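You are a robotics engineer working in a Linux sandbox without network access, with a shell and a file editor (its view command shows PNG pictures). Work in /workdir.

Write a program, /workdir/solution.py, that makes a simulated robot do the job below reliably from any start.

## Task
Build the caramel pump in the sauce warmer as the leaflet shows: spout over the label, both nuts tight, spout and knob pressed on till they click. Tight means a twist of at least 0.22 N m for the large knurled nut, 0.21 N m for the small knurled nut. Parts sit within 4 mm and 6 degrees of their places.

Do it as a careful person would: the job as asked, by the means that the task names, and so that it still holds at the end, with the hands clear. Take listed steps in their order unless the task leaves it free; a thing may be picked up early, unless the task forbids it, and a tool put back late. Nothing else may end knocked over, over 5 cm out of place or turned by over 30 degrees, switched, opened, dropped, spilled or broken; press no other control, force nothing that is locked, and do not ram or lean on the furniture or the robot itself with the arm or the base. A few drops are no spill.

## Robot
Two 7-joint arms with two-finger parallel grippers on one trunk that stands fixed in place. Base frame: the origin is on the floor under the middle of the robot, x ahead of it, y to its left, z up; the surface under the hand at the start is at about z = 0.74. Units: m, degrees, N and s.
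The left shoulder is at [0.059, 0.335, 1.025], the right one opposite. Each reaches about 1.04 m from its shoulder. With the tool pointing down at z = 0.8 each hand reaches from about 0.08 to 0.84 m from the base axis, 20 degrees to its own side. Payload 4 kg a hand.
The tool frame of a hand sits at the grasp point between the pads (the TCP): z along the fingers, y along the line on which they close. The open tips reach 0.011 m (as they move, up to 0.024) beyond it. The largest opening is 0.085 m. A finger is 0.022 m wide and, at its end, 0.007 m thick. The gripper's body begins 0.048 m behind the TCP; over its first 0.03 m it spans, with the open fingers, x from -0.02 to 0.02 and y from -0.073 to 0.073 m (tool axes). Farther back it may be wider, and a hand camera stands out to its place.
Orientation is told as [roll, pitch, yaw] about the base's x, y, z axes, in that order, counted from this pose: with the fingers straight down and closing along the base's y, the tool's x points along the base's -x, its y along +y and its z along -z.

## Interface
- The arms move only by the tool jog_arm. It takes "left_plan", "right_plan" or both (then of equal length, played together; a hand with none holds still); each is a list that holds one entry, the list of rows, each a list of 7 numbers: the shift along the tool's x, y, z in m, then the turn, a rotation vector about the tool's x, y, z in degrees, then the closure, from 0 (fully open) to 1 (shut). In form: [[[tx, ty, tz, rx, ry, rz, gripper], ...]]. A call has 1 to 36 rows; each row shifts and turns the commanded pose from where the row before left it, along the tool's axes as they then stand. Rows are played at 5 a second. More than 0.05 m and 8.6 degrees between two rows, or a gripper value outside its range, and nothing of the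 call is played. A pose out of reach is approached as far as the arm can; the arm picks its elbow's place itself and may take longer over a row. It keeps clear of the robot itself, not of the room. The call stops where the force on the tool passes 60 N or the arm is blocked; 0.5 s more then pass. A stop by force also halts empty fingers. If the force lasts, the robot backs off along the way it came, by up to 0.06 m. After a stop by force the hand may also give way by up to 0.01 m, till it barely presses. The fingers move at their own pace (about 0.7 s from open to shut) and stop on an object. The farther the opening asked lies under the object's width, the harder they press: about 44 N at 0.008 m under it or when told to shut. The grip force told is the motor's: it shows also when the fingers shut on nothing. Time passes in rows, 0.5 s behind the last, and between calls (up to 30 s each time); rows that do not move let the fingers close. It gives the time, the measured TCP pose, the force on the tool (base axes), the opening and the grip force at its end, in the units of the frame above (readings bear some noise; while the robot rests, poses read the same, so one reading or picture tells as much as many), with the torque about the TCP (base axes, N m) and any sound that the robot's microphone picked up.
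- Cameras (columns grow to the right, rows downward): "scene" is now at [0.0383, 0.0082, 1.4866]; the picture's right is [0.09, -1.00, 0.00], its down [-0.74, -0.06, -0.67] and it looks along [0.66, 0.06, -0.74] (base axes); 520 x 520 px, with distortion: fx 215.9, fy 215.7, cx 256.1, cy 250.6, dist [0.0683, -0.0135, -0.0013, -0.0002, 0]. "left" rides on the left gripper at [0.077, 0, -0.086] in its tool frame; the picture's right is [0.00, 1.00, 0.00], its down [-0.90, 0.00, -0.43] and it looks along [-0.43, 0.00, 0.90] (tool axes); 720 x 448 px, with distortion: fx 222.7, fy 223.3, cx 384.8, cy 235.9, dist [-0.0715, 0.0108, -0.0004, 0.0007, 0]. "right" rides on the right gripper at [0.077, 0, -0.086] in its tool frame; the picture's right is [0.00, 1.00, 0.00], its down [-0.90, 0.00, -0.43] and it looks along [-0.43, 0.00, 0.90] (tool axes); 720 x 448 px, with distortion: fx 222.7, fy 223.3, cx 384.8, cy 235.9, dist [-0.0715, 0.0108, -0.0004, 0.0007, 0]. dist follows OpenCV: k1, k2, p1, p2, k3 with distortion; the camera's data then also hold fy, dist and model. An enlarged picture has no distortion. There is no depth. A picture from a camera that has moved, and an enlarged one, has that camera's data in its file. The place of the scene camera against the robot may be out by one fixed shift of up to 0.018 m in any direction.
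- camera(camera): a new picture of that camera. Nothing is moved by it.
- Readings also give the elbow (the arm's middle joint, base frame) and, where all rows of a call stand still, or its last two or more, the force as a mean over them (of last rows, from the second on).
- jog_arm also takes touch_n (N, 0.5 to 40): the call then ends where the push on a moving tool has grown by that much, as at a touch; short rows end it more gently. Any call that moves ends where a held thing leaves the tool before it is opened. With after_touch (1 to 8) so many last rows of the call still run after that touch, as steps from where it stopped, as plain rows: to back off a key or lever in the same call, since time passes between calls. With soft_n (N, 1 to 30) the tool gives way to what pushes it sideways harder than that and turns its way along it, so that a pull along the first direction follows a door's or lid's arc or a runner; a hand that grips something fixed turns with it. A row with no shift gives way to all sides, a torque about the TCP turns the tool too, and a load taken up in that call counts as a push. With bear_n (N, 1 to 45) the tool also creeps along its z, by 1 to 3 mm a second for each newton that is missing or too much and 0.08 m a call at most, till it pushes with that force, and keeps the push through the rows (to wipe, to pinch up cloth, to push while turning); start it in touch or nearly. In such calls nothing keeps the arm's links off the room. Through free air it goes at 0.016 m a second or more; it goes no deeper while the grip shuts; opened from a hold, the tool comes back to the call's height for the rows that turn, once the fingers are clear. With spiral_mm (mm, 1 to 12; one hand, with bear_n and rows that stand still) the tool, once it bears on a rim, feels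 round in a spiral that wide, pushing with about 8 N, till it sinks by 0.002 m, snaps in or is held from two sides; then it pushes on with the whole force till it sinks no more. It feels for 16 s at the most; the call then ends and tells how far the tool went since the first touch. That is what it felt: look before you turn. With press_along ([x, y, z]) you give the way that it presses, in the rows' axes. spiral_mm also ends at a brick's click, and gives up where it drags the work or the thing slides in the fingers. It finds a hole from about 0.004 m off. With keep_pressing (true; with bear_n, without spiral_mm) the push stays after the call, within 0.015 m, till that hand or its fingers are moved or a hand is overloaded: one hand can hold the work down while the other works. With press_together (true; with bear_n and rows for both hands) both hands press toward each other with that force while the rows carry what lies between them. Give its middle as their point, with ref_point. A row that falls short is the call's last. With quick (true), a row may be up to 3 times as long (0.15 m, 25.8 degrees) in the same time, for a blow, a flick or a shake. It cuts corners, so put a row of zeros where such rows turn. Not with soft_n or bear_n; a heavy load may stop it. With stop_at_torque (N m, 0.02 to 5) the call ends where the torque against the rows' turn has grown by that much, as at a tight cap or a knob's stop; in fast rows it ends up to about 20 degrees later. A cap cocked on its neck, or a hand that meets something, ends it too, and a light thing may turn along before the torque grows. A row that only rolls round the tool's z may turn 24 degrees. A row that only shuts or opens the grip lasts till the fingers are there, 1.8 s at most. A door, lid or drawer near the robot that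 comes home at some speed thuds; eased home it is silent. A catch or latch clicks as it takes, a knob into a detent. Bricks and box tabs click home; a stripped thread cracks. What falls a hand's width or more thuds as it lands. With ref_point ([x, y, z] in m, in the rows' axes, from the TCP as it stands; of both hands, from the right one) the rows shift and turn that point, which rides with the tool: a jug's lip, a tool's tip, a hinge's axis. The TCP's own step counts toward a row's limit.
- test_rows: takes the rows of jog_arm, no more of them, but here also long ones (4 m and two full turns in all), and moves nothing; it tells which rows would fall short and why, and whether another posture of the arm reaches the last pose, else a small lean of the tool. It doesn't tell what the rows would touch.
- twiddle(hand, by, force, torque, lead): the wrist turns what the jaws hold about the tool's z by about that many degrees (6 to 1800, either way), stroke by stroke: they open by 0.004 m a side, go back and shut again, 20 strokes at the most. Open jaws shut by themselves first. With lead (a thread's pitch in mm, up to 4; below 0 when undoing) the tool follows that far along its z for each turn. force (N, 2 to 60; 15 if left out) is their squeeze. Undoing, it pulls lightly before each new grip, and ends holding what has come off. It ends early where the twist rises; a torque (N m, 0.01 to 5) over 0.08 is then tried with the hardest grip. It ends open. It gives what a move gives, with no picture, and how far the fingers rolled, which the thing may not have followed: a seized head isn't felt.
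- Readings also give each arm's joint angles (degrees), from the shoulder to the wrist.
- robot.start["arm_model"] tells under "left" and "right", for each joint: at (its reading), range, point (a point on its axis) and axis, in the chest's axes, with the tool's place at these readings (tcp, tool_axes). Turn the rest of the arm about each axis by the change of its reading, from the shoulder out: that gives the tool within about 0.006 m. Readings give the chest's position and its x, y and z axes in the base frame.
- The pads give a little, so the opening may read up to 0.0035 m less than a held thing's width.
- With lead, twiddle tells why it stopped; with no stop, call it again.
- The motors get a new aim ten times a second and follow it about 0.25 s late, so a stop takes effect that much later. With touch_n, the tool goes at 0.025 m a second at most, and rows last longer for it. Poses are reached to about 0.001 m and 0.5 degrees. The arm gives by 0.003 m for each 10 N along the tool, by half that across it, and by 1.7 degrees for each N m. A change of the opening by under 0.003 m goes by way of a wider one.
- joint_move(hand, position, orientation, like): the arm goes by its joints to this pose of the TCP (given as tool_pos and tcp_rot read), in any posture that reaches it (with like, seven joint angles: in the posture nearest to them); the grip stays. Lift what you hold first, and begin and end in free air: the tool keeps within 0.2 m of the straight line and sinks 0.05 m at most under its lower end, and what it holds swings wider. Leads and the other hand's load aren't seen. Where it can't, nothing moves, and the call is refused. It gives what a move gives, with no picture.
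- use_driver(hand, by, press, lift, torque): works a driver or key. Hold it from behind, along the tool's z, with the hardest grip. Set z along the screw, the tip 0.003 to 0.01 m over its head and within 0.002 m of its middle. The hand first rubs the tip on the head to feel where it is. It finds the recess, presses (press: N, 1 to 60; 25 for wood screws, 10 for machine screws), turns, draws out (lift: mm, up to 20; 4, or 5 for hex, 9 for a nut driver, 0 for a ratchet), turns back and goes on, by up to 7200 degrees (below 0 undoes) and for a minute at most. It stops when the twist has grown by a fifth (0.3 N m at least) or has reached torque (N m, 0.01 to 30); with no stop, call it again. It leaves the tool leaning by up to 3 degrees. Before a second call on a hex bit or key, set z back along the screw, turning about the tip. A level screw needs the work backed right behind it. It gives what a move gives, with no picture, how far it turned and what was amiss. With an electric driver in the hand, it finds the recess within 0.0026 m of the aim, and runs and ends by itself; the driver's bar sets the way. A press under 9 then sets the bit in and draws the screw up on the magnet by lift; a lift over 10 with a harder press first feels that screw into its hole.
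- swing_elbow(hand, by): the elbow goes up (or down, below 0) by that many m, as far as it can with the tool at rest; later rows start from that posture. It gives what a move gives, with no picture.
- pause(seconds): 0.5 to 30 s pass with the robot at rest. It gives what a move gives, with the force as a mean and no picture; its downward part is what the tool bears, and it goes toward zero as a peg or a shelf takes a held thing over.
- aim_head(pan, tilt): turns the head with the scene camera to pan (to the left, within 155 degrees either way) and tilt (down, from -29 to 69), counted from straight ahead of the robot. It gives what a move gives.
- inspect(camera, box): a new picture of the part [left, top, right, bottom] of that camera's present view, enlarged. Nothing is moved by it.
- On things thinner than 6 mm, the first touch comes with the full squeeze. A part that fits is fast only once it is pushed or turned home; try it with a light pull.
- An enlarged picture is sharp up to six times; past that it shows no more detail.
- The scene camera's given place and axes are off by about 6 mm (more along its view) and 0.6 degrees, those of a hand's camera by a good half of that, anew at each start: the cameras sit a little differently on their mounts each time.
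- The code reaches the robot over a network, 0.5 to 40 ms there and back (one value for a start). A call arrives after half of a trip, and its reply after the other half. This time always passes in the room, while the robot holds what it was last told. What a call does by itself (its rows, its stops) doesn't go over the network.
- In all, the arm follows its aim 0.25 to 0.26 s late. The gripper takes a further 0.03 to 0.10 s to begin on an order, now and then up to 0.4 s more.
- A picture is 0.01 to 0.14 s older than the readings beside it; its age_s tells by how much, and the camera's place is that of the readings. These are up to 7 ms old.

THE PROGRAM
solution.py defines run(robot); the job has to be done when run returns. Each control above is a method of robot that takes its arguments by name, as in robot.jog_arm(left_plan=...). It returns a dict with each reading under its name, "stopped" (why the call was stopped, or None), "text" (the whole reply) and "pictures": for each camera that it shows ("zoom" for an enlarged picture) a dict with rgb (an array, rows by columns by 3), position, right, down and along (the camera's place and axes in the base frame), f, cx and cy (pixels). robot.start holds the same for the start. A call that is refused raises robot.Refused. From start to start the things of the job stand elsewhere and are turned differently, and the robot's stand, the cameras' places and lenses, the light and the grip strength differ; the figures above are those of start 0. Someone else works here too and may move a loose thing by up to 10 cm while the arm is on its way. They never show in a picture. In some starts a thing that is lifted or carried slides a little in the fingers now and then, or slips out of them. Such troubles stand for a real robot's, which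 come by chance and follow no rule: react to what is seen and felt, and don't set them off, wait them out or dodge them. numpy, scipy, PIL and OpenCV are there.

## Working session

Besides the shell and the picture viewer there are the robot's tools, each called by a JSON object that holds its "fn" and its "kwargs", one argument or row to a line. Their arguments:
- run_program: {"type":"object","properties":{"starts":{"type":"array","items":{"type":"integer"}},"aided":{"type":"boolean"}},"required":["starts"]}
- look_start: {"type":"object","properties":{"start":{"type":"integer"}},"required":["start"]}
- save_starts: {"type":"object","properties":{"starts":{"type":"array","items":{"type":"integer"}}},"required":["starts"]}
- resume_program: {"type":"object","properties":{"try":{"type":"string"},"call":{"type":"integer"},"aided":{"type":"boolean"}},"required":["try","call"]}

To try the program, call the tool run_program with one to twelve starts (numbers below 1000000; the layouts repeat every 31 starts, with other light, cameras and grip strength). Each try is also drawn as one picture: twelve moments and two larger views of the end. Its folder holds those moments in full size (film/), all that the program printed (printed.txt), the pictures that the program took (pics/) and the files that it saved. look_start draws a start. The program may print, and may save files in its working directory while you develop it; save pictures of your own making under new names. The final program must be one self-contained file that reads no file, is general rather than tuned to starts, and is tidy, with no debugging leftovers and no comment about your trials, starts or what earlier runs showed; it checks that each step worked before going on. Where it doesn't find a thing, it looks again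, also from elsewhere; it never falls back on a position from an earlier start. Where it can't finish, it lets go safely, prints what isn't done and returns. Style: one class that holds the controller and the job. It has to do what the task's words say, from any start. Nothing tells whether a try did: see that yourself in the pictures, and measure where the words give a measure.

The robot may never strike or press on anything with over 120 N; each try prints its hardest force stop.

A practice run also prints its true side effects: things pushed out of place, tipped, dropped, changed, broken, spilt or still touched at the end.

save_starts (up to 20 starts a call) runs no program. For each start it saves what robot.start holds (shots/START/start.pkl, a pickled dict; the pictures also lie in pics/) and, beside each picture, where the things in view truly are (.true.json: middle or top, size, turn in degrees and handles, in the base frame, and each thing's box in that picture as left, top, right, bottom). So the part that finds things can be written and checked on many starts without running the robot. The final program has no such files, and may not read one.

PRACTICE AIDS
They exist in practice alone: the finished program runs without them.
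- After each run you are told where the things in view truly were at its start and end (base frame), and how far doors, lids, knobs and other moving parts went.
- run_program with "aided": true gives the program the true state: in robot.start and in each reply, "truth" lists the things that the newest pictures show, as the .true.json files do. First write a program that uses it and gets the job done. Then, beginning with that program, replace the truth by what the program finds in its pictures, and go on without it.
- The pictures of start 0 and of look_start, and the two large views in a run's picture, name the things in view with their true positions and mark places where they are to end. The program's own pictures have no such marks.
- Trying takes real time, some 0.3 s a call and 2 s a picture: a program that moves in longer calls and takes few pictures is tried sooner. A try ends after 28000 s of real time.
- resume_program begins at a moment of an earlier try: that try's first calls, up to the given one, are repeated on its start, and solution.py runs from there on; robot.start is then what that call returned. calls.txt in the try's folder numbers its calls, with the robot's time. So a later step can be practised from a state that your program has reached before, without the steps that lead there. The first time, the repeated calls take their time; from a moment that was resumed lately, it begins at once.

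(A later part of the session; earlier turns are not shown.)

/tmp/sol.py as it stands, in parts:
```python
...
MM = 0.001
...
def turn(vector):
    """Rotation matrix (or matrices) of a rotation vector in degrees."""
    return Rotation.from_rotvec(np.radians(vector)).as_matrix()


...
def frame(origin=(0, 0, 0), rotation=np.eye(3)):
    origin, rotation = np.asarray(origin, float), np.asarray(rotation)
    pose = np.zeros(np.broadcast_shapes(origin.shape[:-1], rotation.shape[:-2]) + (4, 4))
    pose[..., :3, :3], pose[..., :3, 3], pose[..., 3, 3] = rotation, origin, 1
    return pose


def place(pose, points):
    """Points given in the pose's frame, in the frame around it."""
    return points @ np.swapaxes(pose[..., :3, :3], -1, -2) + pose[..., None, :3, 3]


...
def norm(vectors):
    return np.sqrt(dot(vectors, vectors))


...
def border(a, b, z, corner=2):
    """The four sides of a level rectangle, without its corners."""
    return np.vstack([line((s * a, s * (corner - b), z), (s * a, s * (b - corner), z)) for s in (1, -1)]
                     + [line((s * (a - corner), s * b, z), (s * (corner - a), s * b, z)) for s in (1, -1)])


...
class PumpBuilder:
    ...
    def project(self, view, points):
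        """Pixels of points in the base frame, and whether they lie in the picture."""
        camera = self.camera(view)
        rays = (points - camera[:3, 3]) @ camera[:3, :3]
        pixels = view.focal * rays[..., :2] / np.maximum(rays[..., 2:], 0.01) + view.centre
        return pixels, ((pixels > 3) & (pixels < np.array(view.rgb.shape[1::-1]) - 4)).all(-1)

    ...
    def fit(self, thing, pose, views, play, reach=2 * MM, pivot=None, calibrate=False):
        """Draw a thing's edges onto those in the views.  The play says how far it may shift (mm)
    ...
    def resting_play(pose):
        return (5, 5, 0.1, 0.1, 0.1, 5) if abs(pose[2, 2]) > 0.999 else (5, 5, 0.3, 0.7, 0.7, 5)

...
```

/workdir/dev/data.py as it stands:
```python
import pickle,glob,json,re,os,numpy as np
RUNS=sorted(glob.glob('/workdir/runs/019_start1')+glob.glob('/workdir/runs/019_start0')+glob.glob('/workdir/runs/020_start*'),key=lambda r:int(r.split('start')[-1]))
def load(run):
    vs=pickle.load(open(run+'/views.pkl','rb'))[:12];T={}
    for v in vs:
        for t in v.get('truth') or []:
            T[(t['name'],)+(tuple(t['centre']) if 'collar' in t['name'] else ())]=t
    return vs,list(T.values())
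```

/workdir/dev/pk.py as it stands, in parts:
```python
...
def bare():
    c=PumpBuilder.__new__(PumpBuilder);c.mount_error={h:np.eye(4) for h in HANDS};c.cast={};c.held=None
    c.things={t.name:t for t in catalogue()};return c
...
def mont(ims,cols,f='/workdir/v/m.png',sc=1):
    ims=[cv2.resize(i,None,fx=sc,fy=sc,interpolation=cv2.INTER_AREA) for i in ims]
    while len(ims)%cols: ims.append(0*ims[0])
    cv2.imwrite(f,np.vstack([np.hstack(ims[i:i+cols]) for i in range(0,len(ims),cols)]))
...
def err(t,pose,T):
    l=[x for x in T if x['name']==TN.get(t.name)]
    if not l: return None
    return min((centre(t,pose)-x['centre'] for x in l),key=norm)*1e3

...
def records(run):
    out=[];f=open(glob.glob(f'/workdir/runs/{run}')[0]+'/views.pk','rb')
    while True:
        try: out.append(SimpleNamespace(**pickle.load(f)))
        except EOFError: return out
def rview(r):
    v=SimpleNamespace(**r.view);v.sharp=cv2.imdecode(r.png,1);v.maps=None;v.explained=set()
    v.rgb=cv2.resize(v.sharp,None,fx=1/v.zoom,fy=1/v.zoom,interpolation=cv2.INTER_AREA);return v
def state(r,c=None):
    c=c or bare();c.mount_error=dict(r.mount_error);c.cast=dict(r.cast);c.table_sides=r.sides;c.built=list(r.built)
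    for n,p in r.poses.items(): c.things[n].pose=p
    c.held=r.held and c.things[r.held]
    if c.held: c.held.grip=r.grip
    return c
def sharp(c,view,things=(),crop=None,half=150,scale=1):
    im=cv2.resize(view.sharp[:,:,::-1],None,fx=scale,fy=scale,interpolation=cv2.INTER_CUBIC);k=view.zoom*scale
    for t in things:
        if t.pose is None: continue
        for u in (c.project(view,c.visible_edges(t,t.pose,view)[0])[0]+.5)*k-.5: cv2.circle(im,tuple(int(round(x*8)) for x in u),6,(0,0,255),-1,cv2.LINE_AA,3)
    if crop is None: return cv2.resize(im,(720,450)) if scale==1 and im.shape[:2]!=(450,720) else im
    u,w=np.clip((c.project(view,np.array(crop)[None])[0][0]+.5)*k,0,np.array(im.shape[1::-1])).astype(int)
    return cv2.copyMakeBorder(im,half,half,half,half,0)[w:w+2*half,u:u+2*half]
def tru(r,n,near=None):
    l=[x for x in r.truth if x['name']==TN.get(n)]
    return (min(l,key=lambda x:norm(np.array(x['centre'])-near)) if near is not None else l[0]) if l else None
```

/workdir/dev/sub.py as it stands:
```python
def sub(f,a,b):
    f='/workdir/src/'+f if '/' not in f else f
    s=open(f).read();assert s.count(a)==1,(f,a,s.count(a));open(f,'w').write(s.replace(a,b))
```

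```bash
cd /workdir && cat dev/log.py dev/x4.py dev/x5.py dev/mk.sh dev/lg.sh dev/an.sh dev/pk.py dev/reg.py; ls runs | tail -40
```

```text
# ======================================================================= development wrapper
import sys,pickle,time,traceback,os
np.set_printoptions(suppress=True,precision=1,linewidth=200)
TN={'well':'sauce well','body':'pump body','large ball':'large valve ball','small ball':'small valve ball','spring':'pump spring','plunger':'pump plunger','cover':'pump cover','first collar':'portion collar','second collar':'portion collar','large nut':'large knurled nut','small nut':'small knurled nut','spout':'pump spout','knob':'brown pump knob','drying board':'drying board','leaflet':'leaflet'}
CFG={}
class Done(Exception): pass
class Dev(PumpBuilder):
    peeked=None;n=0;truth=();nv=0;depth=0
    def say(s,*a): print(f'{s.n} {s.readings["time_s"]:.0f}s',*a)
    def call(s,control,**k):
        s.n+=1
        if s.readings['time_s']>CFG.get('limit',1400): raise Done
        r=super().call(control,**k)
        if r.get('truth'): s.truth=r['truth']
        if control!='inspect' and (r.get('stopped') or r.get('heard') or any('reach' in x for x in r)):
            s.say('  !',control,{a:b for a,b in k.items() if 'plan' not in a and a!='press_along'},str(r.get('stopped'))[:90],r.get('heard') or '',[x for x in r if 'reach' in x] or '',sys._getframe(2).f_code.co_name)
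        s.trace.write(repr((s.n,control,sys._getframe(2).f_code.co_name,{a:b for a,b in k.items() if 'plan' not in a},{a:b for a,b in r.items() if a in('time_s','stopped','heard') or s.active and a.startswith(s.active)}))+'\n')
        return r
    def err(s,t,pose=None):
        pose=t.pose if pose is None else pose
        l=[x for x in s.truth if x['name']==TN.get(t.name)]
        if pose is None or not l: return '-'
        c=place(pose,t.centre[None])[0];x=min(l,key=lambda x:norm(c-x['centre']))
        o=f"err{(c-x['centre'])*1e3} tilt {between(pose[:3,2],Z):.1f}/{x['tilt']}"
        if t.name in('well','body','cover'): o+=f" yaw{(np.degrees(np.arctan2(pose[1,0],pose[0,0]))-x['yaw'])%180-90:.1f}"
        return o
    def snap(s,hand,points,margin=0.03):
        v=super().snap(hand,points,margin);s.nv+=1
        tag=[];f=sys._getframe(1)
        while f and len(tag)<5: tag.append(f.f_code.co_name);f=f.f_back
        d={k:x for k,x in vars(v).items() if k not in('rgb','maps','sharp')}
        pickle.dump(dict(n=s.n,tag=tag,view=d,png=cv2.imencode('.png',v.sharp)[1],poses={n:t.pose for n,t in s.things.items()},held=s.held and s.held.name,grip=s.held and s.held.grip,
            tool=s.pose(hand),mount_error=dict(s.mount_error),cast=dict(s.cast),truth=s.truth,built=list(s.built),points=points.mean(0),sides=s.table_sides),s.dump);s.dump.flush()
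        return v
    def take_stock(s,names,views):
        ok=super().take_stock(names,views)
        if len(names)>2 or not ok: s.say('stock',' '.join(f"{n[0]+n[-3:]}:{100*s.things[n].rating:.0f}" for n in names))
        return ok
    def calibrate(s,views):
        out=super().calibrate(views);w=s.things['warmer'].pose
        s.say('calib',w[:3,3]*1e3,angles(w[:3,:3]),*[f"{e[:3,3]*1e3}{angles(e[:3,:3])*10}" for e in s.mount_error.values()]);return out
    def study(s,t,pose):
        ok=super().study(t,pose)
        s.say('study',t.name,bool(ok),*((f'{ok.rating:.2f} v{len(ok.views)} moved {norm(place(ok.pose-pose,t.centre[None])[0])*1e3:.0f}',s.err(t,ok.pose)) if ok else (pose[:3,3]*1e3,s.err(t,pose))));return ok
    def plan(s,t,goal=None,rise=0.):
        t0=time.process_time();m=super().plan(t,goal,rise)
        if m is None: s.say('plan',t.name,None);return None
        a,b=t.pose@m.take,m.end@m.leave
        s.say('plan',t.name,m.hand,'final' if m.final else 'relay',m.end[:3,3]*1e3,f'tilt {between(a[:3,2],-Z):.0f}>{between(b[:3,2],-Z):.0f} pad',m.grasp.site.centre*1e3,f'{time.process_time()-t0:.0f}s');return m
    def plan_drag(s,t):
        h,o,p=super().plan_drag(t);tool=p[0];way=(p[-1]-p[0])[:3,3];s.say('drag',t.name,h,tool[:3,3]*1e3,f'tilt {between(tool[:3,2],-Z):.0f}',way*1e3);return h,o,p
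    def compare_balls(s):
        a=s.things['large ball'].pose;super().compare_balls();s.say('balls swapped',norm((a-s.things['large ball'].pose)[:3,3])>.01,*[s.err(s.things[b]) for b in BALLS])
    def pick(s,t,m):
        ok=super().pick(t,m);s.say('pick',t.name,ok,f'gap {s.gap(m.hand)*1e3:.1f}','');return ok
    def insert(s,m,step):
        s.m=m;return super().insert(m,step)
    def lower(s,hand,step,pose):
        if CFG.get('peek',1) and s.peeked is not s.held.grip:
            t=s.held;s.peeked=t.grip;s.snap(hand,place(s.pose(hand)@t.grip,t.points));s.say('inhand',s.err(t,s.pose(hand)@t.grip))
        ok=super().lower(hand,step,pose);s.say('lower',step.part,ok,f'h-seat {(s.held_height(hand)-step.seat)*1e3:.1f}' if s.held else 'lost',s.readings[hand+'_wrist_force']);return ok
    def rate(s,*a):
        s.last_ratings=super().rate(*a);return s.last_ratings
    def set_down(s,m,pose):
        ok=super().set_down(m,pose);s.say('set_down',ok);return ok
    def review(s,step,h):
        s.last_ratings=0*Z;ok=super().review(step,h);t=s.things[step.part]
        s.say('review',t.name,ok,(s.last_ratings[:6]*100).round(),s.err(t),*[f'|{n} {s.err(s.things[n])}' for n in('body','plunger') if n in s.built]);return ok
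    def travel(s,hand,goal):
        ok=super().travel(hand,goal)
        if not ok: s.say('  travel failed',sys._getframe(1).f_code.co_name,hand,goal[:3,3]*1e3,s.joints(hand,goal)[0].round(),s.readings[hand+'_joint angles'])
        return ok
    def survey(s):
        if 'resume' not in CFG: return super().survey()
        d=pickle.load(open(CFG['resume'],'rb'))
        for n,x in d.pop('things').items(): vars(s.things[n]).update(x)
        vars(s).update(d);s.skip=list(s.built)
    skip=()
    def install(s,step):
        if step.part in s.skip: return
        d={k:v for k,v in vars(s).items() if k in('aim','opening','lens','mount_error','cast','table_sides','built','active','n')}
        d['things']={n:{k:getattr(t,k) for k in('pose','last_seen','leads','enough','may_lie')} for n,t in s.things.items()}
        pickle.dump(d,open(f'state_{s.n}.pkl','wb'));s.say('=====',step.part,f'cpu {time.process_time()-s.t0:.0f}')
        if step.part==CFG.get('until'): raise Done
        if step.part=='small ball' and CFG.get('peek',1):
            for st in STEPS[2:4]:
                p=place(s.seat(st),s.things[st.part].points);p[:,2]=TABLE+.08;s.look_either(p,.175,margin=.06)
        super().install(step)
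    def tighten(s,step):
        if step.part in s.skip: return True
        ok=super().tighten(step);s.say('tighten',ok);return ok
def run(robot):
    out=sys.stdout;sys.stdout=open('log.txt','w',buffering=1)
    c=globals()["Dev"](robot);c.dump=open('views.pk','wb');c.trace=open('trace.txt','w',buffering=1);c.t0=time.process_time()
    try: c.build()
    except Done: pass
    except Exception: traceback.print_exc(file=sys.stdout)
    c.say('end',f'cpu {time.process_time()-c.t0:.0f}',c.nv,'pics');sys.stdout=out
    print(open('log.txt').read()[-200:])

# forced drops, to practise the recovery
class Dev(Dev):
    gone=None
    def follow(s,hand,poses,step=0.04,still=0,**o):
        if s.gone is None: s.gone={};s.rng=np.random.default_rng(int(s.readings['left_tool_pos'][0]*1e5+s.robot.start['right_tool_pos'][1]*-1e6))
        t=s.held
        if t and sys._getframe(1).f_code.co_name=='travel' and len(poses)>6 and t.name not in s.gone:
            s.gone[t.name]=1
            P=np.array(poses[:-1]);c=place(P@t.grip,t.centre[None])[:,0];w=s.things['warmer'].pose
            far=distance_to(moved(s.things['warmer'].solids,w),c*[1,1,0]+[0,0,TABLE+.03])>.035+.5*t.size
            ok=[i for i in range(1,min(len(P),17)) if far[i] and c[i,2]>TABLE+.03]
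            if ok and s.rng.random()<CFG.get('drop',{}).get(t.name,CFG.get('p',.45)):
                i=ok[s.rng.integers(len(ok))];keep=s.opening[hand]
                super().follow(hand,poses[:i],step);s.held=None
                s.opening[hand]=min(.085,s.gap(hand)+.005);super().follow(hand,poses[i:i+2],step,2)
                s.set_fingers(hand,keep);s.held=t;s.say('FORCED DROP',t.name,c[i]*1e3,f'gap {s.gap(hand)*1e3:.0f}')
                s.check_hold(hand)
                s.say('still held');return False
        return super().follow(hand,poses,step,still,**o)

# lay parts on their sides or heads first, to practise the recovery
class Dev(Dev):
    def install(s,step):
        global HEAVY
        t=s.things[step.part];rng=np.random.default_rng(int(-1e6*s.robot.start['right_tool_pos'][1])+s.n)
        if rng.random()<CFG['lay'].get(t.name,0):
            s.clear(t);s.locate(t);k=1+rng.integers(len(t.rests)-1);HEAVY=();s.say('LAY',t.name,k)
            spot=s.free_spots(t)[rng.choice([0,0,2,3])];goal=frame([*spot,TABLE],turn(rng.uniform(0,360)*Z))@t.rests[k]
            for _ in range(3):
                m=s.plan(t,goal,.05)
                try:
                    if m is None or s.carry(t,m,None) and m.final: break
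                except InterruptedError as e: print(e)
                s.locate(t)
            HEAVY=('well','body');s.say('LAID');s.failed_grasps=[]
            if t.pose is not None: t.last_seen=place(t.pose,t.centre[None])[0]
            t.pose,t.dropped,t.may_lie=None,True,True
        super().install(step)
#!/bin/bash
# usage: mk.sh "CFG=dict(...)" [extra.py]
cd /workdir; cat src/*.py dev/log.py $2 > solution.py; echo "$1" >> solution.py; python3 -c "import ast;ast.parse(open('solution.py').read())"
#!/bin/bash
# lg.sh RUN PART N : short log from a part on
sed -n "/===== $2/,\$p" /workdir/runs/$1/log.txt | grep -v "touch_n': [0-9]*} stopped.*asked\|did not go in\|set_down True" | sed "s/! jog_arm {} None  \['\(.*\) hand out of reach.*/REACH \1/" | cut -c1-${4:-140} | head -$3
#!/bin/bash
# anomalies of a batch
for d in /workdir/runs/$1_*; do echo "## ${d##*/}"; grep -v "^[0-9]* [0-9]*s \(=====\|calib\|inhand\|end\|stock\)" $d/log.txt | grep -v "thud  set_fingers\|snap  bear\|rose to the torque\|set_down True\|tighten True\|pick .* True\|lower .* True\|review .* True\|plan .* final\|study .* True 0\.[6-9][0-9] v1 moved [0-3] \|pump is built\|asked; the.*set_down\|plan spout .* relay\|did not go in" | sed 's/stopped in row \([0-9]*\) (.* hand): the force on the tool changed by as much as was asked; the/touch r\1/' | cut -c1-170 | head -${2:-14}; done
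import sys,time,numpy as np,cv2
sys.path.insert(0,'/workdir/dev')
from data import *
src=''.join(open(f).read() for f in sorted(glob.glob('/workdir/src/*.py')))
open('/tmp/sol.py','w').write(src);exec(compile(src,'/tmp/sol.py','exec'),globals())
np.set_printoptions(suppress=True,precision=2,linewidth=200)
def bare():
    c=PumpBuilder.__new__(PumpBuilder);c.mount_error={h:np.eye(4) for h in HANDS};c.cast={};c.held=None
    c.things={t.name:t for t in catalogue()};return c
def mkview(c,v):
    T=v['tool'];h=v['hand']
    if isinstance(T,dict): T=frame(*T[h])
    c.pose=lambda h:T;c.gap=lambda h:v.get('gap',v.get('opening'))
    return c.view(h,v,v.get("distance",0.43))
def survey_views(c,run):
    vs,T=load(run);views=[mkview(c,v) for v in vs]
    for h in HANDS: c.balance(h,[v for v in views if v.hand==h])
    c.find_table(views)
    if os.path.exists(run+'/mount.pkl'): c.mount_error=pickle.load(open(run+'/mount.pkl','rb'))
    return views,T
def draw(c,view,things=None,scale=1):
    im=cv2.resize(view.rgb[:,:,::-1],None,fx=scale,fy=scale,interpolation=cv2.INTER_CUBIC)
    for t in things or c.things.values():
        if t.pose is None: continue
        P,_=c.visible_edges(t,t.pose,view)
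        for u in (c.project(view,P)[0]+.5)*scale-.5: cv2.circle(im,tuple(int(round(x*8)) for x in u),6,(0,0,255),-1,cv2.LINE_AA,3)
    return im
def mont(ims,cols,f='/workdir/v/m.png',sc=1):
    ims=[cv2.resize(i,None,fx=sc,fy=sc,interpolation=cv2.INTER_AREA) for i in ims]
    while len(ims)%cols: ims.append(0*ims[0])
    cv2.imwrite(f,np.vstack([np.hstack(ims[i:i+cols]) for i in range(0,len(ims),cols)]))
TN={'well':'sauce well','body':'pump body','large ball':'large valve ball','small ball':'small valve ball','spring':'pump spring','plunger':'pump plunger','cover':'pump cover','first collar':'portion collar','second collar':'portion collar','large nut':'large knurled nut','small nut':'small knurled nut','spout':'pump spout','knob':'brown pump knob','drying board':'drying board','leaflet':'leaflet'}
def centre(t,pose): return place(pose,((t.points.min(0)+t.points.max(0))/2)[None])[0]
def err(t,pose,T):
    l=[x for x in T if x['name']==TN.get(t.name)]
    if not l: return None
    return min((centre(t,pose)-x['centre'] for x in l),key=norm)*1e3

def rows_for(c,t,view,reach):
    cam=c.camera(view);P,sh=outline(t,place(np.linalg.inv(t.pose),cam[None,:3,3]));L=P[0];P=place(t.pose,L);Tn=t.edges[:,3:6]@t.pose[:3,:3].T
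    sh=sh[0]&c.unhidden(t,view,P)&(norm(np.cross(Tn,unit(P-cam[:3,3])))>.25);idx=np.flatnonzero(sh)
    if len(idx)<4: return None
    P,Tn=P[sh],Tn[sh];px=c.project(view,P)[0];n=unit(c.project(view,P+1e-4*Tn)[0]-px)[:,::-1]*[1,-1]
    rays=(P-cam[:3,3])@cam[:3,:3];d=rays[:,2];w=max(2.5,reach*view.focal/d.mean());off,st=c.edge_offsets(view,px,n,w)
    pull=np.c_[n*view.focal,-dot(n,px-view.centre)]/d[:,None]
    return SimpleNamespace(idx=idx,L=L[sh],P=P,off=off,w=st/(1+(2.5*off/w)**2),pull=pull,rays=rays,push=pull@cam[:3,:3].T,sc=view.focal/d.mean())

def records(run):
    out=[];f=open(glob.glob(f'/workdir/runs/{run}')[0]+'/views.pk','rb')
    while True:
        try: out.append(SimpleNamespace(**pickle.load(f)))
        except EOFError: return out
def rview(r):
    v=SimpleNamespace(**r.view);v.sharp=cv2.imdecode(r.png,1);v.maps=None;v.explained=set()
    v.rgb=cv2.resize(v.sharp,None,fx=1/v.zoom,fy=1/v.zoom,interpolation=cv2.INTER_AREA);return v
def state(r,c=None):
    c=c or bare();c.mount_error=dict(r.mount_error);c.cast=dict(r.cast);c.table_sides=r.sides;c.built=list(r.built)
    for n,p in r.poses.items(): c.things[n].pose=p
    c.held=r.held and c.things[r.held]
    if c.held: c.held.grip=r.grip
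    return c
def sharp(c,view,things=(),crop=None,half=150,scale=1):
    im=cv2.resize(view.sharp[:,:,::-1],None,fx=scale,fy=scale,interpolation=cv2.INTER_CUBIC);k=view.zoom*scale
    for t in things:
        if t.pose is None: continue
        for u in (c.project(view,c.visible_edges(t,t.pose,view)[0])[0]+.5)*k-.5: cv2.circle(im,tuple(int(round(x*8)) for x in u),6,(0,0,255),-1,cv2.LINE_AA,3)
    if crop is None: return cv2.resize(im,(720,450)) if scale==1 and im.shape[:2]!=(450,720) else im
    u,w=np.clip((c.project(view,np.array(crop)[None])[0][0]+.5)*k,0,np.array(im.shape[1::-1])).astype(int)
    return cv2.copyMakeBorder(im,half,half,half,half,0)[w:w+2*half,u:u+2*half]
def tru(r,n,near=None):
    l=[x for x in r.truth if x['name']==TN.get(n)]
    return (min(l,key=lambda x:norm(np.array(x['centre'])-near)) if near is not None else l[0]) if l else None
"""survey regression on saved overviews: reg.py PATTERN [part of n]"""
from pk import *
runs=sorted(glob.glob('/workdir/runs/'+sys.argv[1]))
if len(sys.argv)>2: runs=runs[int(sys.argv[2])::int(sys.argv[3])]
for run in runs:
    R=records(run.split('/')[-1]);ov=[r for r in R if 'overview' in r.tag][:12];r=[r for r in R if 'study' in r.tag][0];c=state(r);V=[rview(x) for x in ov]
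    T=[x for q in ov for x in q.truth];names=[n for n in c.things if n!='warmer'];c.take_stock(names,V);o=[]
    for n in names:
        t=c.things[n];e=err(t,t.pose,T) if t.pose is not None else [99]
        o.append(f"{n[0]+n[-3:]}:{100*t.rating:.0f}"+('' if e is None or norm(np.array(e))<(6 if t.size<.2 else 30) else f'!{norm(np.array(e)):.0f}'))
    print(run[-11:],*o,flush=True)
027_start77
027_start81
027_start82
027_start9
028_start107
028_start108
028_start110
028_start111
028_start112
028_start113
028_start114
028_start116
028_start117
028_start118
028_start119
028_start120
029_start121
029_start123
029_start125
029_start126
029_start127
029_start129
029_start132
029_start136
029_start138
029_start145
029_start146
029_start153
030_start152
030_start154
030_start156
030_start157
030_start158
030_start160
030_start163
030_start167
030_start169
030_start176
030_start177
030_start184
```

```bash
cd /workdir && dev/lg.sh 030_start154 well 50 200; echo; dev/lg.sh 030_start169 well 40 200
```

```text
94 261s ===== well cpu 111
100 279s study well True 0.88 v1 moved 0 err[ 0.6  0.2 -0. ] tilt 0.0/180 yaw-0.0
100 279s plan well right final [610.7 -59.4 752. ] tilt 0>0 pad [ 0.  0. 84.] 1s
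114 300s pick well True gap 56.4 
120 314s lower well True h-seat 0.1 [-0.6, -1.2, 6.5]
126 323s review well True [86. 69. 45. 36.] err[-0.4 -0.   0. ] tilt 0.0/180 yaw0.3
126 323s ===== body cpu 120
129 333s study body True 0.90 v1 moved 1 err[0.6 0.7 0.4] tilt 0.1/0 yaw0.7
129 333s plan body left final [610.6 -59.  756. ] tilt 15>15 pad [ 28.   0. 104.] 2s
141 351s pick body True gap 31.2 
152 378s lower body False h-seat 89.7 [-0.1, -0.3, 4.5]
163 400s lower body False h-seat 89.7 [-0.4, -0.4, 4.1]
174 422s lower body False h-seat 89.9 [-1.2, 0.6, 4.1]
184 442s lower body False h-seat 89.8 [-2.2, 0.3, 2.5]
195 462s lower body False h-seat 89.9 [0.4, 0.5, 4.8]
203 479s study body True 0.90 v1 moved 1 err[0.5 0.3 0.4] tilt 0.1/0 yaw0.7
203 479s plan body left final [610.6 -59.  756. ] tilt 15>15 pad [ 28.   0. 104.] 0s
213 493s pick body True gap 31.2 
220 516s lower body False h-seat 89.7 [-0.9, 0.3, 4.2]
231 538s lower body False h-seat 89.5 [-0.7, -0.1, 3.1]
242 559s lower body False h-seat 89.5 [0.9, 0.1, 4.4]
248 574s lower body False h-seat 89.7 [0.8, -0.1, 4.5]
259 595s lower body False h-seat 89.5 [0.0, -0.6, 4.2]
267 614s study body True 0.89 v1 moved 0 err[0.1 0.4 0.3] tilt 0.1/0 yaw-0.0
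267 614s plan body left final [610.6 -59.  756. ] tilt 45>45 pad [ 28.   0. 104.] 0s
280 631s pick body True gap 31.2 
292 660s lower body False h-seat 89.8 [-0.1, 0.3, 4.1]
301 679s lower body False h-seat 89.8 [-0.3, 0.3, 4.2]
308 696s lower body False h-seat 89.9 [-0.6, -1.3, 4.2]
316 714s lower body False h-seat 89.7 [-1.3, -0.6, 3.7]
327 734s lower body False h-seat 89.9 [0.6, -0.2, 4.3]
336 754s study body True 0.89 v1 moved 0 err[0.6 0.5 0.2] tilt 0.1/0 yaw0.4
336 754s plan body right final [610.6 -59.  756. ] tilt 15>15 pad [ 28.   0. 104.] 0s
350 778s pick body True gap 31.0 
356 800s lower body False h-seat 89.8 [1.0, 0.1, 3.2]
364 818s lower body False h-seat 89.7 [-0.4, 0.6, 3.6]
371 835s lower body False h-seat 89.5 [0.9, 0.6, 3.8]
382 856s lower body False h-seat 89.7 [-0.6, -0.1, 3.2]
389 872s lower body False h-seat 89.7 [0.5, -0.1, 3.5]
398 897s study body True 0.90 v1 moved 0 err[0.5 0.3 0.2] tilt 0.1/0 yaw0.3
398 897s plan body right final [610.6 -59.  756. ] tilt 15>15 pad [ 28.   0. 104.] 1s
411 922s pick body True gap 31.3 
421 948s lower body False h-seat 89.5 [-0.2, -0.2, 3.2]
430 967s lower body False h-seat 89.8 [0.8, -0.3, 4.4]
439 986s lower body False h-seat 89.6 [0.1, -1.0, 3.5]
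450 1007s lower body False h-seat 89.3 [-0.6, -0.3, 5.0]
460 1028s lower body False h-seat 89.2 [2.0, 0.1, 4.1]
469 1053s study body True 0.90 v1 moved 1 err[ 0.  -0.   0.4] tilt 0.0/0 yaw0.1
469 1053s plan body left final [610.6 -59.  756. ] tilt 45>45 pad [ 28.   0. 104.] 0s
481 1070s pick body True gap 31.6 

143 372s ===== well cpu 128
149 389s study well True 0.63 v1 moved 0 err[ 0.5 -0.8 -0. ] tilt 0.1/180 yaw-0.8
149 389s plan well right final [610. -60. 752.] tilt 0>0 pad [ 0.  0. 84.] 1s
159 407s pick well True gap 56.1 
165 423s lower well True h-seat 0.0 [-1.9, 0.2, 6.3]
171 432s review well True [83. 62. 43. 37.] err[-1.2 -0.2  0. ] tilt 0.0/180 yaw-0.4
171 432s ===== body cpu 138
174 442s study body True 0.92 v1 moved 0 err[-0.1 -0.3  0.5] tilt 0.1/0 yaw-0.3
174 442s plan body left final [609.8 -61.2 756. ] tilt 15>15 pad [ 28.   0. 104.] 2s
182 454s pick body True gap 31.0 
185 458s FORCED DROP body [651.6 170.4 815.7] gap 0
The body slipped out of the fingers.
190 467s study body True 0.91 v1 moved 0 err[-0.3 -1.1  0.5] tilt 0.1/0 yaw0.4
190 467s plan body right final [609.8 -61.2 756. ] tilt 15>15 pad [ 28.   0. 104.] 0s
202 492s pick body True gap 31.2 
210 513s lower body False h-seat 89.6 [-0.2, 0.5, 3.2]
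217 530s lower body False h-seat 89.6 [-1.3, -0.5, 4.2]
226 549s lower body False h-seat 89.7 [-0.7, -0.3, 2.9]
234 567s lower body False h-seat 89.8 [-0.4, -0.4, 2.6]
243 586s lower body False h-seat 89.7 [-0.1, 0.6, 4.0]
252 608s study body True 0.91 v1 moved 1 err[-0.3 -0.2  0.5] tilt 0.1/0 yaw-0.2
252 608s plan body right final [609.8 -61.2 756. ] tilt 15>15 pad [ 28.   0. 104.] 0s
264 630s pick body True gap 31.0 
271 656s lower body False h-seat 90.3 [-1.0, 1.0, 2.7]
282 676s lower body False h-seat 90.0 [0.6, -0.2, 3.6]
293 697s lower body False h-seat 90.2 [-0.2, -0.3, 4.2]
302 716s lower body False h-seat 90.1 [0.4, 0.0, 3.1]
310 734s lower body False h-seat 90.0 [-1.4, 0.1, 4.0]
320 762s study body True 0.91 v1 moved 0 err[ 0.1 -0.2  0.4] tilt 0.1/0 yaw0.6
320 762s plan body right final [609.8 -61.2 756. ] tilt 45>45 pad [ 28.   0. 104.] 0s
331 784s pick body True gap 31.4 
337 809s lower body False h-seat 89.9 [-0.1, -0.2, 2.8]
343 825s lower body False h-seat 90.0 [0.1, 0.4, 2.7]
351 843s lower body False h-seat 90.2 [-0.1, 0.7, 2.0]
359 861s lower body False h-seat 89.8 [-0.1, 0.2, 4.1]
370 882s lower body False h-seat 89.8 [0.2, -0.1, 5.0]
380 911s study body True 0.86 v1 moved 3 err[-2.5 -0.8  0.6] tilt 0.3/0 yaw0.0
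380 911s plan body right final [609.8 -61.2 756. ] tilt 45>45 pad [ 28.   0. 104.] 1s
391 933s pick body True gap 31.0 
402 958s lower body False h-seat 89.9 [-0.3, -0.3, 4.2]
```

```bash
cd /workdir && dev/lg.sh 030_start152 "large nut" 30 200; echo; dev/lg.sh 030_start177 "large nut" 30 200; ls runs/030_start154 | head -30
```

```text
321 778s ===== large nut cpu 175
325 798s study large nut True 0.91 v1 moved 0 err[ 0.2 -0.7  0.1] tilt 0.0/180
325 798s plan large nut right final [639.3  37.9 864. ] tilt 10>10 pad [0. 0. 9.] 4s
337 817s pick large nut True gap 41.8 
347 833s lower large nut False h-seat 5.0 [-2.4, -1.0, 7.0]
358 849s lower large nut False h-seat 5.1 [-0.6, -0.9, 5.9]
371 867s lower large nut False h-seat 4.9 [-1.9, -0.3, 4.7]
389 890s lower large nut False h-seat 5.1 [-1.7, -1.0, 6.8]
402 907s lower large nut False h-seat 5.3 [-2.3, -1.1, 7.5]
410 920s study large nut True 0.90 v1 moved 1 err[ 0.3 -0.4  0.1] tilt 0.0/180
410 920s plan large nut right final [639.3  37.9 864. ] tilt 10>10 pad [0. 0. 9.] 4s
422 938s pick large nut True gap 43.1 
430 953s lower large nut False h-seat 5.0 [-1.3, -0.9, 5.4]
442 970s lower large nut False h-seat 4.5 [-1.6, -0.1, 6.1]
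454 986s lower large nut False h-seat 4.9 [-1.2, -2.1, 6.7]
467 1004s lower large nut False h-seat 5.0 [-1.2, 0.7, 5.4]
481 1023s lower large nut False h-seat 4.8 [-1.9, -1.2, 6.5]
489 1036s study large nut True 0.90 v1 moved 1 err[ 0.1 -1.   0.1] tilt 0.0/180
489 1036s plan large nut right final [639.3  37.9 864. ] tilt 10>10 pad [0. 0. 9.] 4s
498 1052s pick large nut True gap 42.8 
508 1068s lower large nut False h-seat 5.1 [-0.3, -0.7, 5.7]
523 1087s lower large nut False h-seat 5.2 [-2.0, -0.7, 5.2]
539 1108s lower large nut False h-seat 5.0 [-2.3, -0.9, 6.5]
552 1126s lower large nut False h-seat 5.0 [-2.0, 0.1, 5.6]
566 1144s lower large nut False h-seat 5.2 [-2.0, -0.7, 6.6]
574 1158s study large nut True 0.90 v1 moved 1 err[-0.2 -1.   0.2] tilt 0.0/180
574 1158s plan large nut right final [639.3  37.9 864. ] tilt 10>10 pad [0. 0. 9.] 2s
583 1172s pick large nut True gap 43.3 
592 1187s lower large nut False h-seat 5.2 [-1.5, -1.9, 6.0]
604 1205s lower large nut False h-seat 5.0 [-1.0, 0.2, 6.1]

448 983s ===== large nut cpu 206
454 1000s study large nut True 0.91 v1 moved 0 err[-0.3  1.2  0.1] tilt 0.0/180
454 1000s plan large nut right final [ 637.8 -158.3  864. ] tilt 10>10 pad [0. 0. 9.] 4s
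464 1026s pick large nut True gap 44.2 
473 1043s lower large nut False h-seat 5.2 [-0.6, -1.4, 4.8]
488 1062s lower large nut False h-seat 5.2 [-0.8, -1.0, 5.7]
499 1078s lower large nut False h-seat 5.4 [0.5, -1.5, 6.8]
506 1087s lower large nut False h-seat 64.5 [-0.1, 1.2, -1.3]
516 1100s lower large nut False h-seat 5.2 [-1.3, -0.7, 5.1]
526 1125s study large nut True 0.93 v1 moved 0 err[-0.2  0.8  0.1] tilt 0.0/180
526 1125s plan large nut right final [ 637.8 -158.3  864. ] tilt 10>10 pad [0. 0. 9.] 3s
538 1150s pick large nut True gap 43.7 
547 1166s lower large nut False h-seat 5.2 [-2.2, -1.3, 6.5]
554 1175s lower large nut False h-seat 65.0 [-0.5, 0.5, 0.6]
560 1180s lower large nut False h-seat 65.0 [1.2, -0.3, -0.2]
568 1192s lower large nut False h-seat 5.2 [-1.3, -0.2, 6.2]
575 1200s lower large nut False h-seat 64.9 [0.3, -0.6, -1.5]
585 1224s study large nut True 0.92 v1 moved 1 err[0.3 1.  0.1] tilt 0.0/180
585 1224s plan large nut right final [ 637.8 -158.3  864. ] tilt 10>10 pad [0. 0. 9.] 5s
599 1253s pick large nut True gap 42.1 
608 1269s lower large nut False h-seat 4.9 [-1.3, -1.3, 6.4]
621 1287s lower large nut False h-seat 5.0 [0.0, -1.3, 6.1]
627 1295s lower large nut False h-seat 65.1 [-0.4, 0.3, 0.0]
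633 1300s lower large nut False h-seat 65.2 [1.3, -1.3, 0.8]
636 1304s lower large nut False h-seat 65.1 [1.0, -0.3, 0.2]
646 1327s study large nut True 0.91 v1 moved 1 err[0.  1.4 0.1] tilt 0.0/180
646 1327s plan large nut right final [ 637.8 -158.3  864. ] tilt 10>10 pad [0. 0. 9.] 3s
657 1352s pick large nut True gap 42.1 
668 1370s lower large nut False h-seat 4.7 [-1.2, -0.8, 6.8]
679 1386s lower large nut False h-seat 4.8 [-0.4, -1.5, 5.2]
calls.txt
film
film.png
log.txt
pics
printed.txt
solution.py
state_126.pkl
state_94.pkl
trace.txt
views.pk
```

```bash
cd /workdir && cat > dev/u1.py <<'EOF'
from pk import *
# collect study views with the truth's tilt for way-up tests
out=[]
for run in sorted(glob.glob('/workdir/runs/0[23][0-9]_*')):
    if not os.path.exists(run+'/views.pk') or run.split('/')[-1]<'025': continue
    try: R=records(run.split('/')[-1])
    except Exception as e: print(run,e);continue
    last={}
    for r in R:
        if 'study' not in r.tag: continue
        best=None
        for n in ('well','large nut','small nut','knob'):
            p=r.poses.get(n)
            if p is None or n in r.built: continue
            x=tru(r,n)
            if x is None: continue
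            if norm(r.points-np.array(x['centre']))<0.012 and norm(p[:2,3]-r.points[:2])<.06:
                key=(n,round(x['centre'][0],2),round(x['centre'][1],2),round(x['tilt']/45))
                last[key]=last.get(key,0)+1
                if last[key]<=2: out.append((run.split('/')[-1],n,x['tilt'],r))
pickle.dump(out,open('/tmp/wayup.pkl','wb'))
from collections import Counter
print(Counter((n,round(t/45)*45) for _,n,t,_ in out))
EOF
cd dev && python3 u1.py
```

```text
Counter({('well', 0): 82, ('small nut', 0): 61, ('large nut', 0): 50, ('knob', 0): 38, ('large nut', 180): 15, ('large nut', 90): 6, ('knob', 90): 4, ('well', 90): 4, ('small nut', 180): 2, ('well', 180): 2})
```

```bash
cd /workdir/dev && cat > u2.py <<'EOF'
from pk import *
D=pickle.load(open('/tmp/wayup.pkl','rb'))
ims=[]
def crop(r,n,half):
    c=state(r);v=rview(r);x=tru(r,n)
    sc=v.scale*v.zoom
    h=int(half*sc)
    return cv2.resize(sharp(c,v,(),crop=np.array(x['centre']),half=h),(260,260),interpolation=cv2.INTER_CUBIC)
for n,half in (('well',.1),('large nut',.034),('small nut',.026)):
    up=[d for d in D if d[1]==n and d[2]<20];dn=[d for d in D if d[1]==n and d[2]>160]
    ims+=[crop(d[3],n,half) for d in up[::len(up)//4][:4]]+[crop(d[3],n,half) for d in (dn[0],dn[-1])]
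mont(ims,6)
EOF
python3 u2.py
```

```text
(no output)
```

View /workdir/v/m.png

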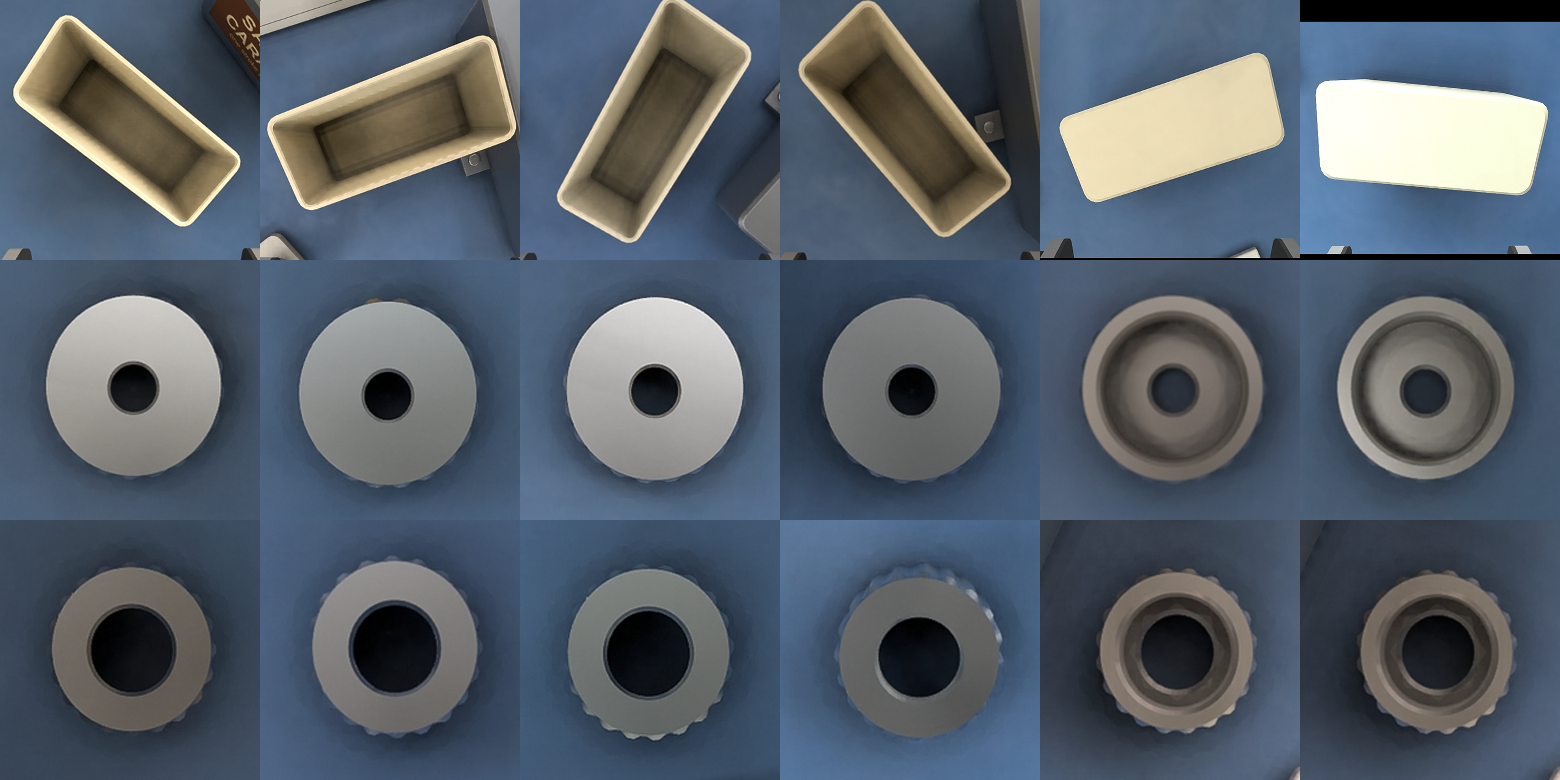

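```bash
cd /workdir/dev && cat > u3.py <<'EOF'
from pk import *
D=pickle.load(open('/tmp/wayup.pkl','rb'))
def circ(r,z):
    a=np.radians(np.arange(0,360,15));return np.c_[r*np.cos(a),r*np.sin(a),0*a+z]*MM
M={'well':(border(63.9,26.9,94,8)[:,:3],border(45,12,94,1)[:,:3]),'large nut':(circ(19.6,0),circ(15.8,0)),'small nut':(circ(13.4,0),circ(10,0)),'knob':(circ(9,0),circ(2.5,0))}
res={}
c=bare()
for run,n,tilt,r in D:
    if 20<tilt<160: continue
    c=state(r,c);v=rview(r);t=c.things[n];pose=t.pose
    if abs(pose[2,2])<.9: continue
    pose=c.fit(t,pose,[v],c.resting_play(pose),3*MM)
    if err(t,pose,r.truth) is None or norm(err(t,pose,r.truth))>4: continue
    want=1 if n=='well' else -1
    if pose[2,2]*want<0: pose=pose@frame(2*t.centre,turn(180*Y))
    g=cv2.GaussianBlur(np.float32(v.sharp).mean(2),(0,0),1)
    b=[cv2.remap(g,np.float32((c.project(v,place(pose,p))[0]+.5)*v.zoom-.5)[None],None,cv2.INTER_LINEAR)[0] for p in M[n]]
    res.setdefault((n,round(tilt/180)),[]).append(np.median(b[1])/np.median(b[0]))
for k in sorted(res): print(k,len(res[k]),np.percentile(res[k],[0,10,50,90,100]))
ims=[]
def crop(r,n,half):
    c=state(r);v=rview(r);x=tru(r,n)
    return cv2.resize(sharp(c,v,(),crop=np.array(x['centre']),half=int(half*v.scale*v.zoom)),(200,200),interpolation=cv2.INTER_CUBIC)
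K=[d for d in D if d[1]=='knob']
mont([crop(d[3],'knob',.03) for d in [k for k in K if k[2]<20][::9][:4]+[k for k in K if k[2]>20][::2]],6)
EOF
python3 u3.py
```

```text
('knob', 0) 38 [0.93 0.94 0.96 0.99 1.  ]
('large nut', 0) 50 [0.95 0.97 0.99 1.   1.03]
('large nut', 1) 15 [0.43 0.44 0.45 0.54 0.58]
('small nut', 0) 57 [0.98 0.98 1.   1.   1.15]
('small nut', 1) 2 [0.53 0.53 0.53 0.53 0.53]
('well', 0) 82 [0.3  0.31 0.36 0.49 0.64]
('well', 1) 2 [1.13 1.14 1.2  1.26 1.28]
```

View /workdir/v/m.png

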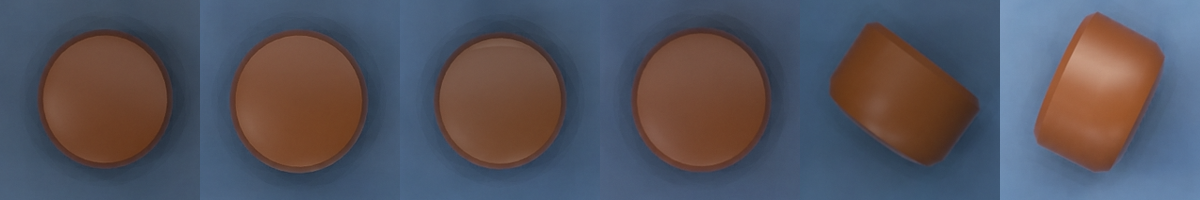

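```bash
cd /workdir/dev && cat sub.py && python3 - <<'EOF'
from sub import sub
sub('00_head',"HEAVY = ('well', 'body')\n","STOOD_FIRST = ('well', 'body', 'small nut', 'large nut', 'knob')\n") if False else None
EOF
cat slips.py; python3 slips.py 2>&1 | tail -40
```

```text
def sub(f,a,b):
    f='/workdir/src/'+f if '/' not in f else f
    s=open(f).read();assert s.count(a)==1,(f,a,s.count(a));open(f,'w').write(s.replace(a,b))
import glob,numpy as np,re
for d in sorted(glob.glob('/workdir/runs/02[5-9]*')+glob.glob('/workdir/runs/0[3-9]*')):
    try: T=[eval(l) for l in open(d+'/trace.txt')]
    except Exception: continue
    log=open(d+'/log.txt').read().splitlines()
    for i,t in enumerate(T):
        if 'left the tool' in str(t[4].get('stopped')):
            pos=lambda t:[np.array(v) for k,v in t[4].items() if k.endswith('tool_pos')][0]
            j=i-1
            while T[j][2]!='set_fingers': j-=1
            k=[n for n,l in enumerate(log) if l.startswith(f'{t[0]} ') and 'left the' in l][0]
            name=log[k+1].split(' slipped')[0][4:]
            nxt=[l for l in log[k:] if ' study '+name in l and 'True' in l][:1]
            s=(pos(t)-pos(T[j]))*1e3
            print(d[-12:],name,f"dt {t[4]['time_s']-T[j][4]['time_s']:.1f} xy {np.hypot(*s[:2]):.0f} z {s[2]:.0f}",nxt[0].split('tilt')[-1] if nxt else None)
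s/025_start0 plunger dt 5.0 xy 285 z 150  97.6/96
s/025_start0 plunger dt 3.5 xy 38 z 25  96.7/96
s/025_start0 large nut dt 2.9 xy 113 z 39  0.0/0
s/025_start3 cover dt 5.3 xy 356 z 142  0.0/0 yaw0.2
s/025_start3 large nut dt 2.7 xy 52 z 117  0.0/0
/025_start33 spout dt 4.8 xy 63 z 102  97.0/97
/025_start33 knob dt 4.7 xy 274 z 175  90.2/90
/025_start36 body dt 3.4 xy 111 z 87  0.0/0 yaw0.2
/025_start44 cover dt 3.2 xy 139 z 42  0.0/0 yaw0.3
/027_start10 body dt 3.5 xy 157 z 98  0.1/0 yaw-0.2
/027_start10 cover dt 5.5 xy 327 z 142  0.0/0 yaw-0.1
/027_start76 large ball dt 1.0 xy 1 z 7  0.0/15
/027_start77 spout dt 20.9 xy 340 z 155  96.7/97
028_start112 cover dt 4.8 xy 240 z 130  0.0/0 yaw-0.0
028_start114 323s   travel failed look right [ 576.3  -80.4 1039.9] [26. 28.  0. 71. -0. 68. -0.] [-20.7, 65.4, -42.2, 93.0, -34.1, 20.3, -69.6] dt 1.8 xy 1 z 22 None
028_start114 small nut dt 3.5 xy 122 z 137  180.0/180
028_start120 body dt 4.4 xy 309 z 96  0.2/0 yaw-0.1
028_start120 spring dt 3.0 xy 156 z 28  0.0/0
028_start120 spring dt 3.1 xy 144 z 38  91.1/90
Traceback (most recent call last):
  File "/workdir/dev/slips.py", line 10, in <module>
    while T[j][2]!='set_fingers': j-=1
          ~^^^
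IndexError: list index out of range
```

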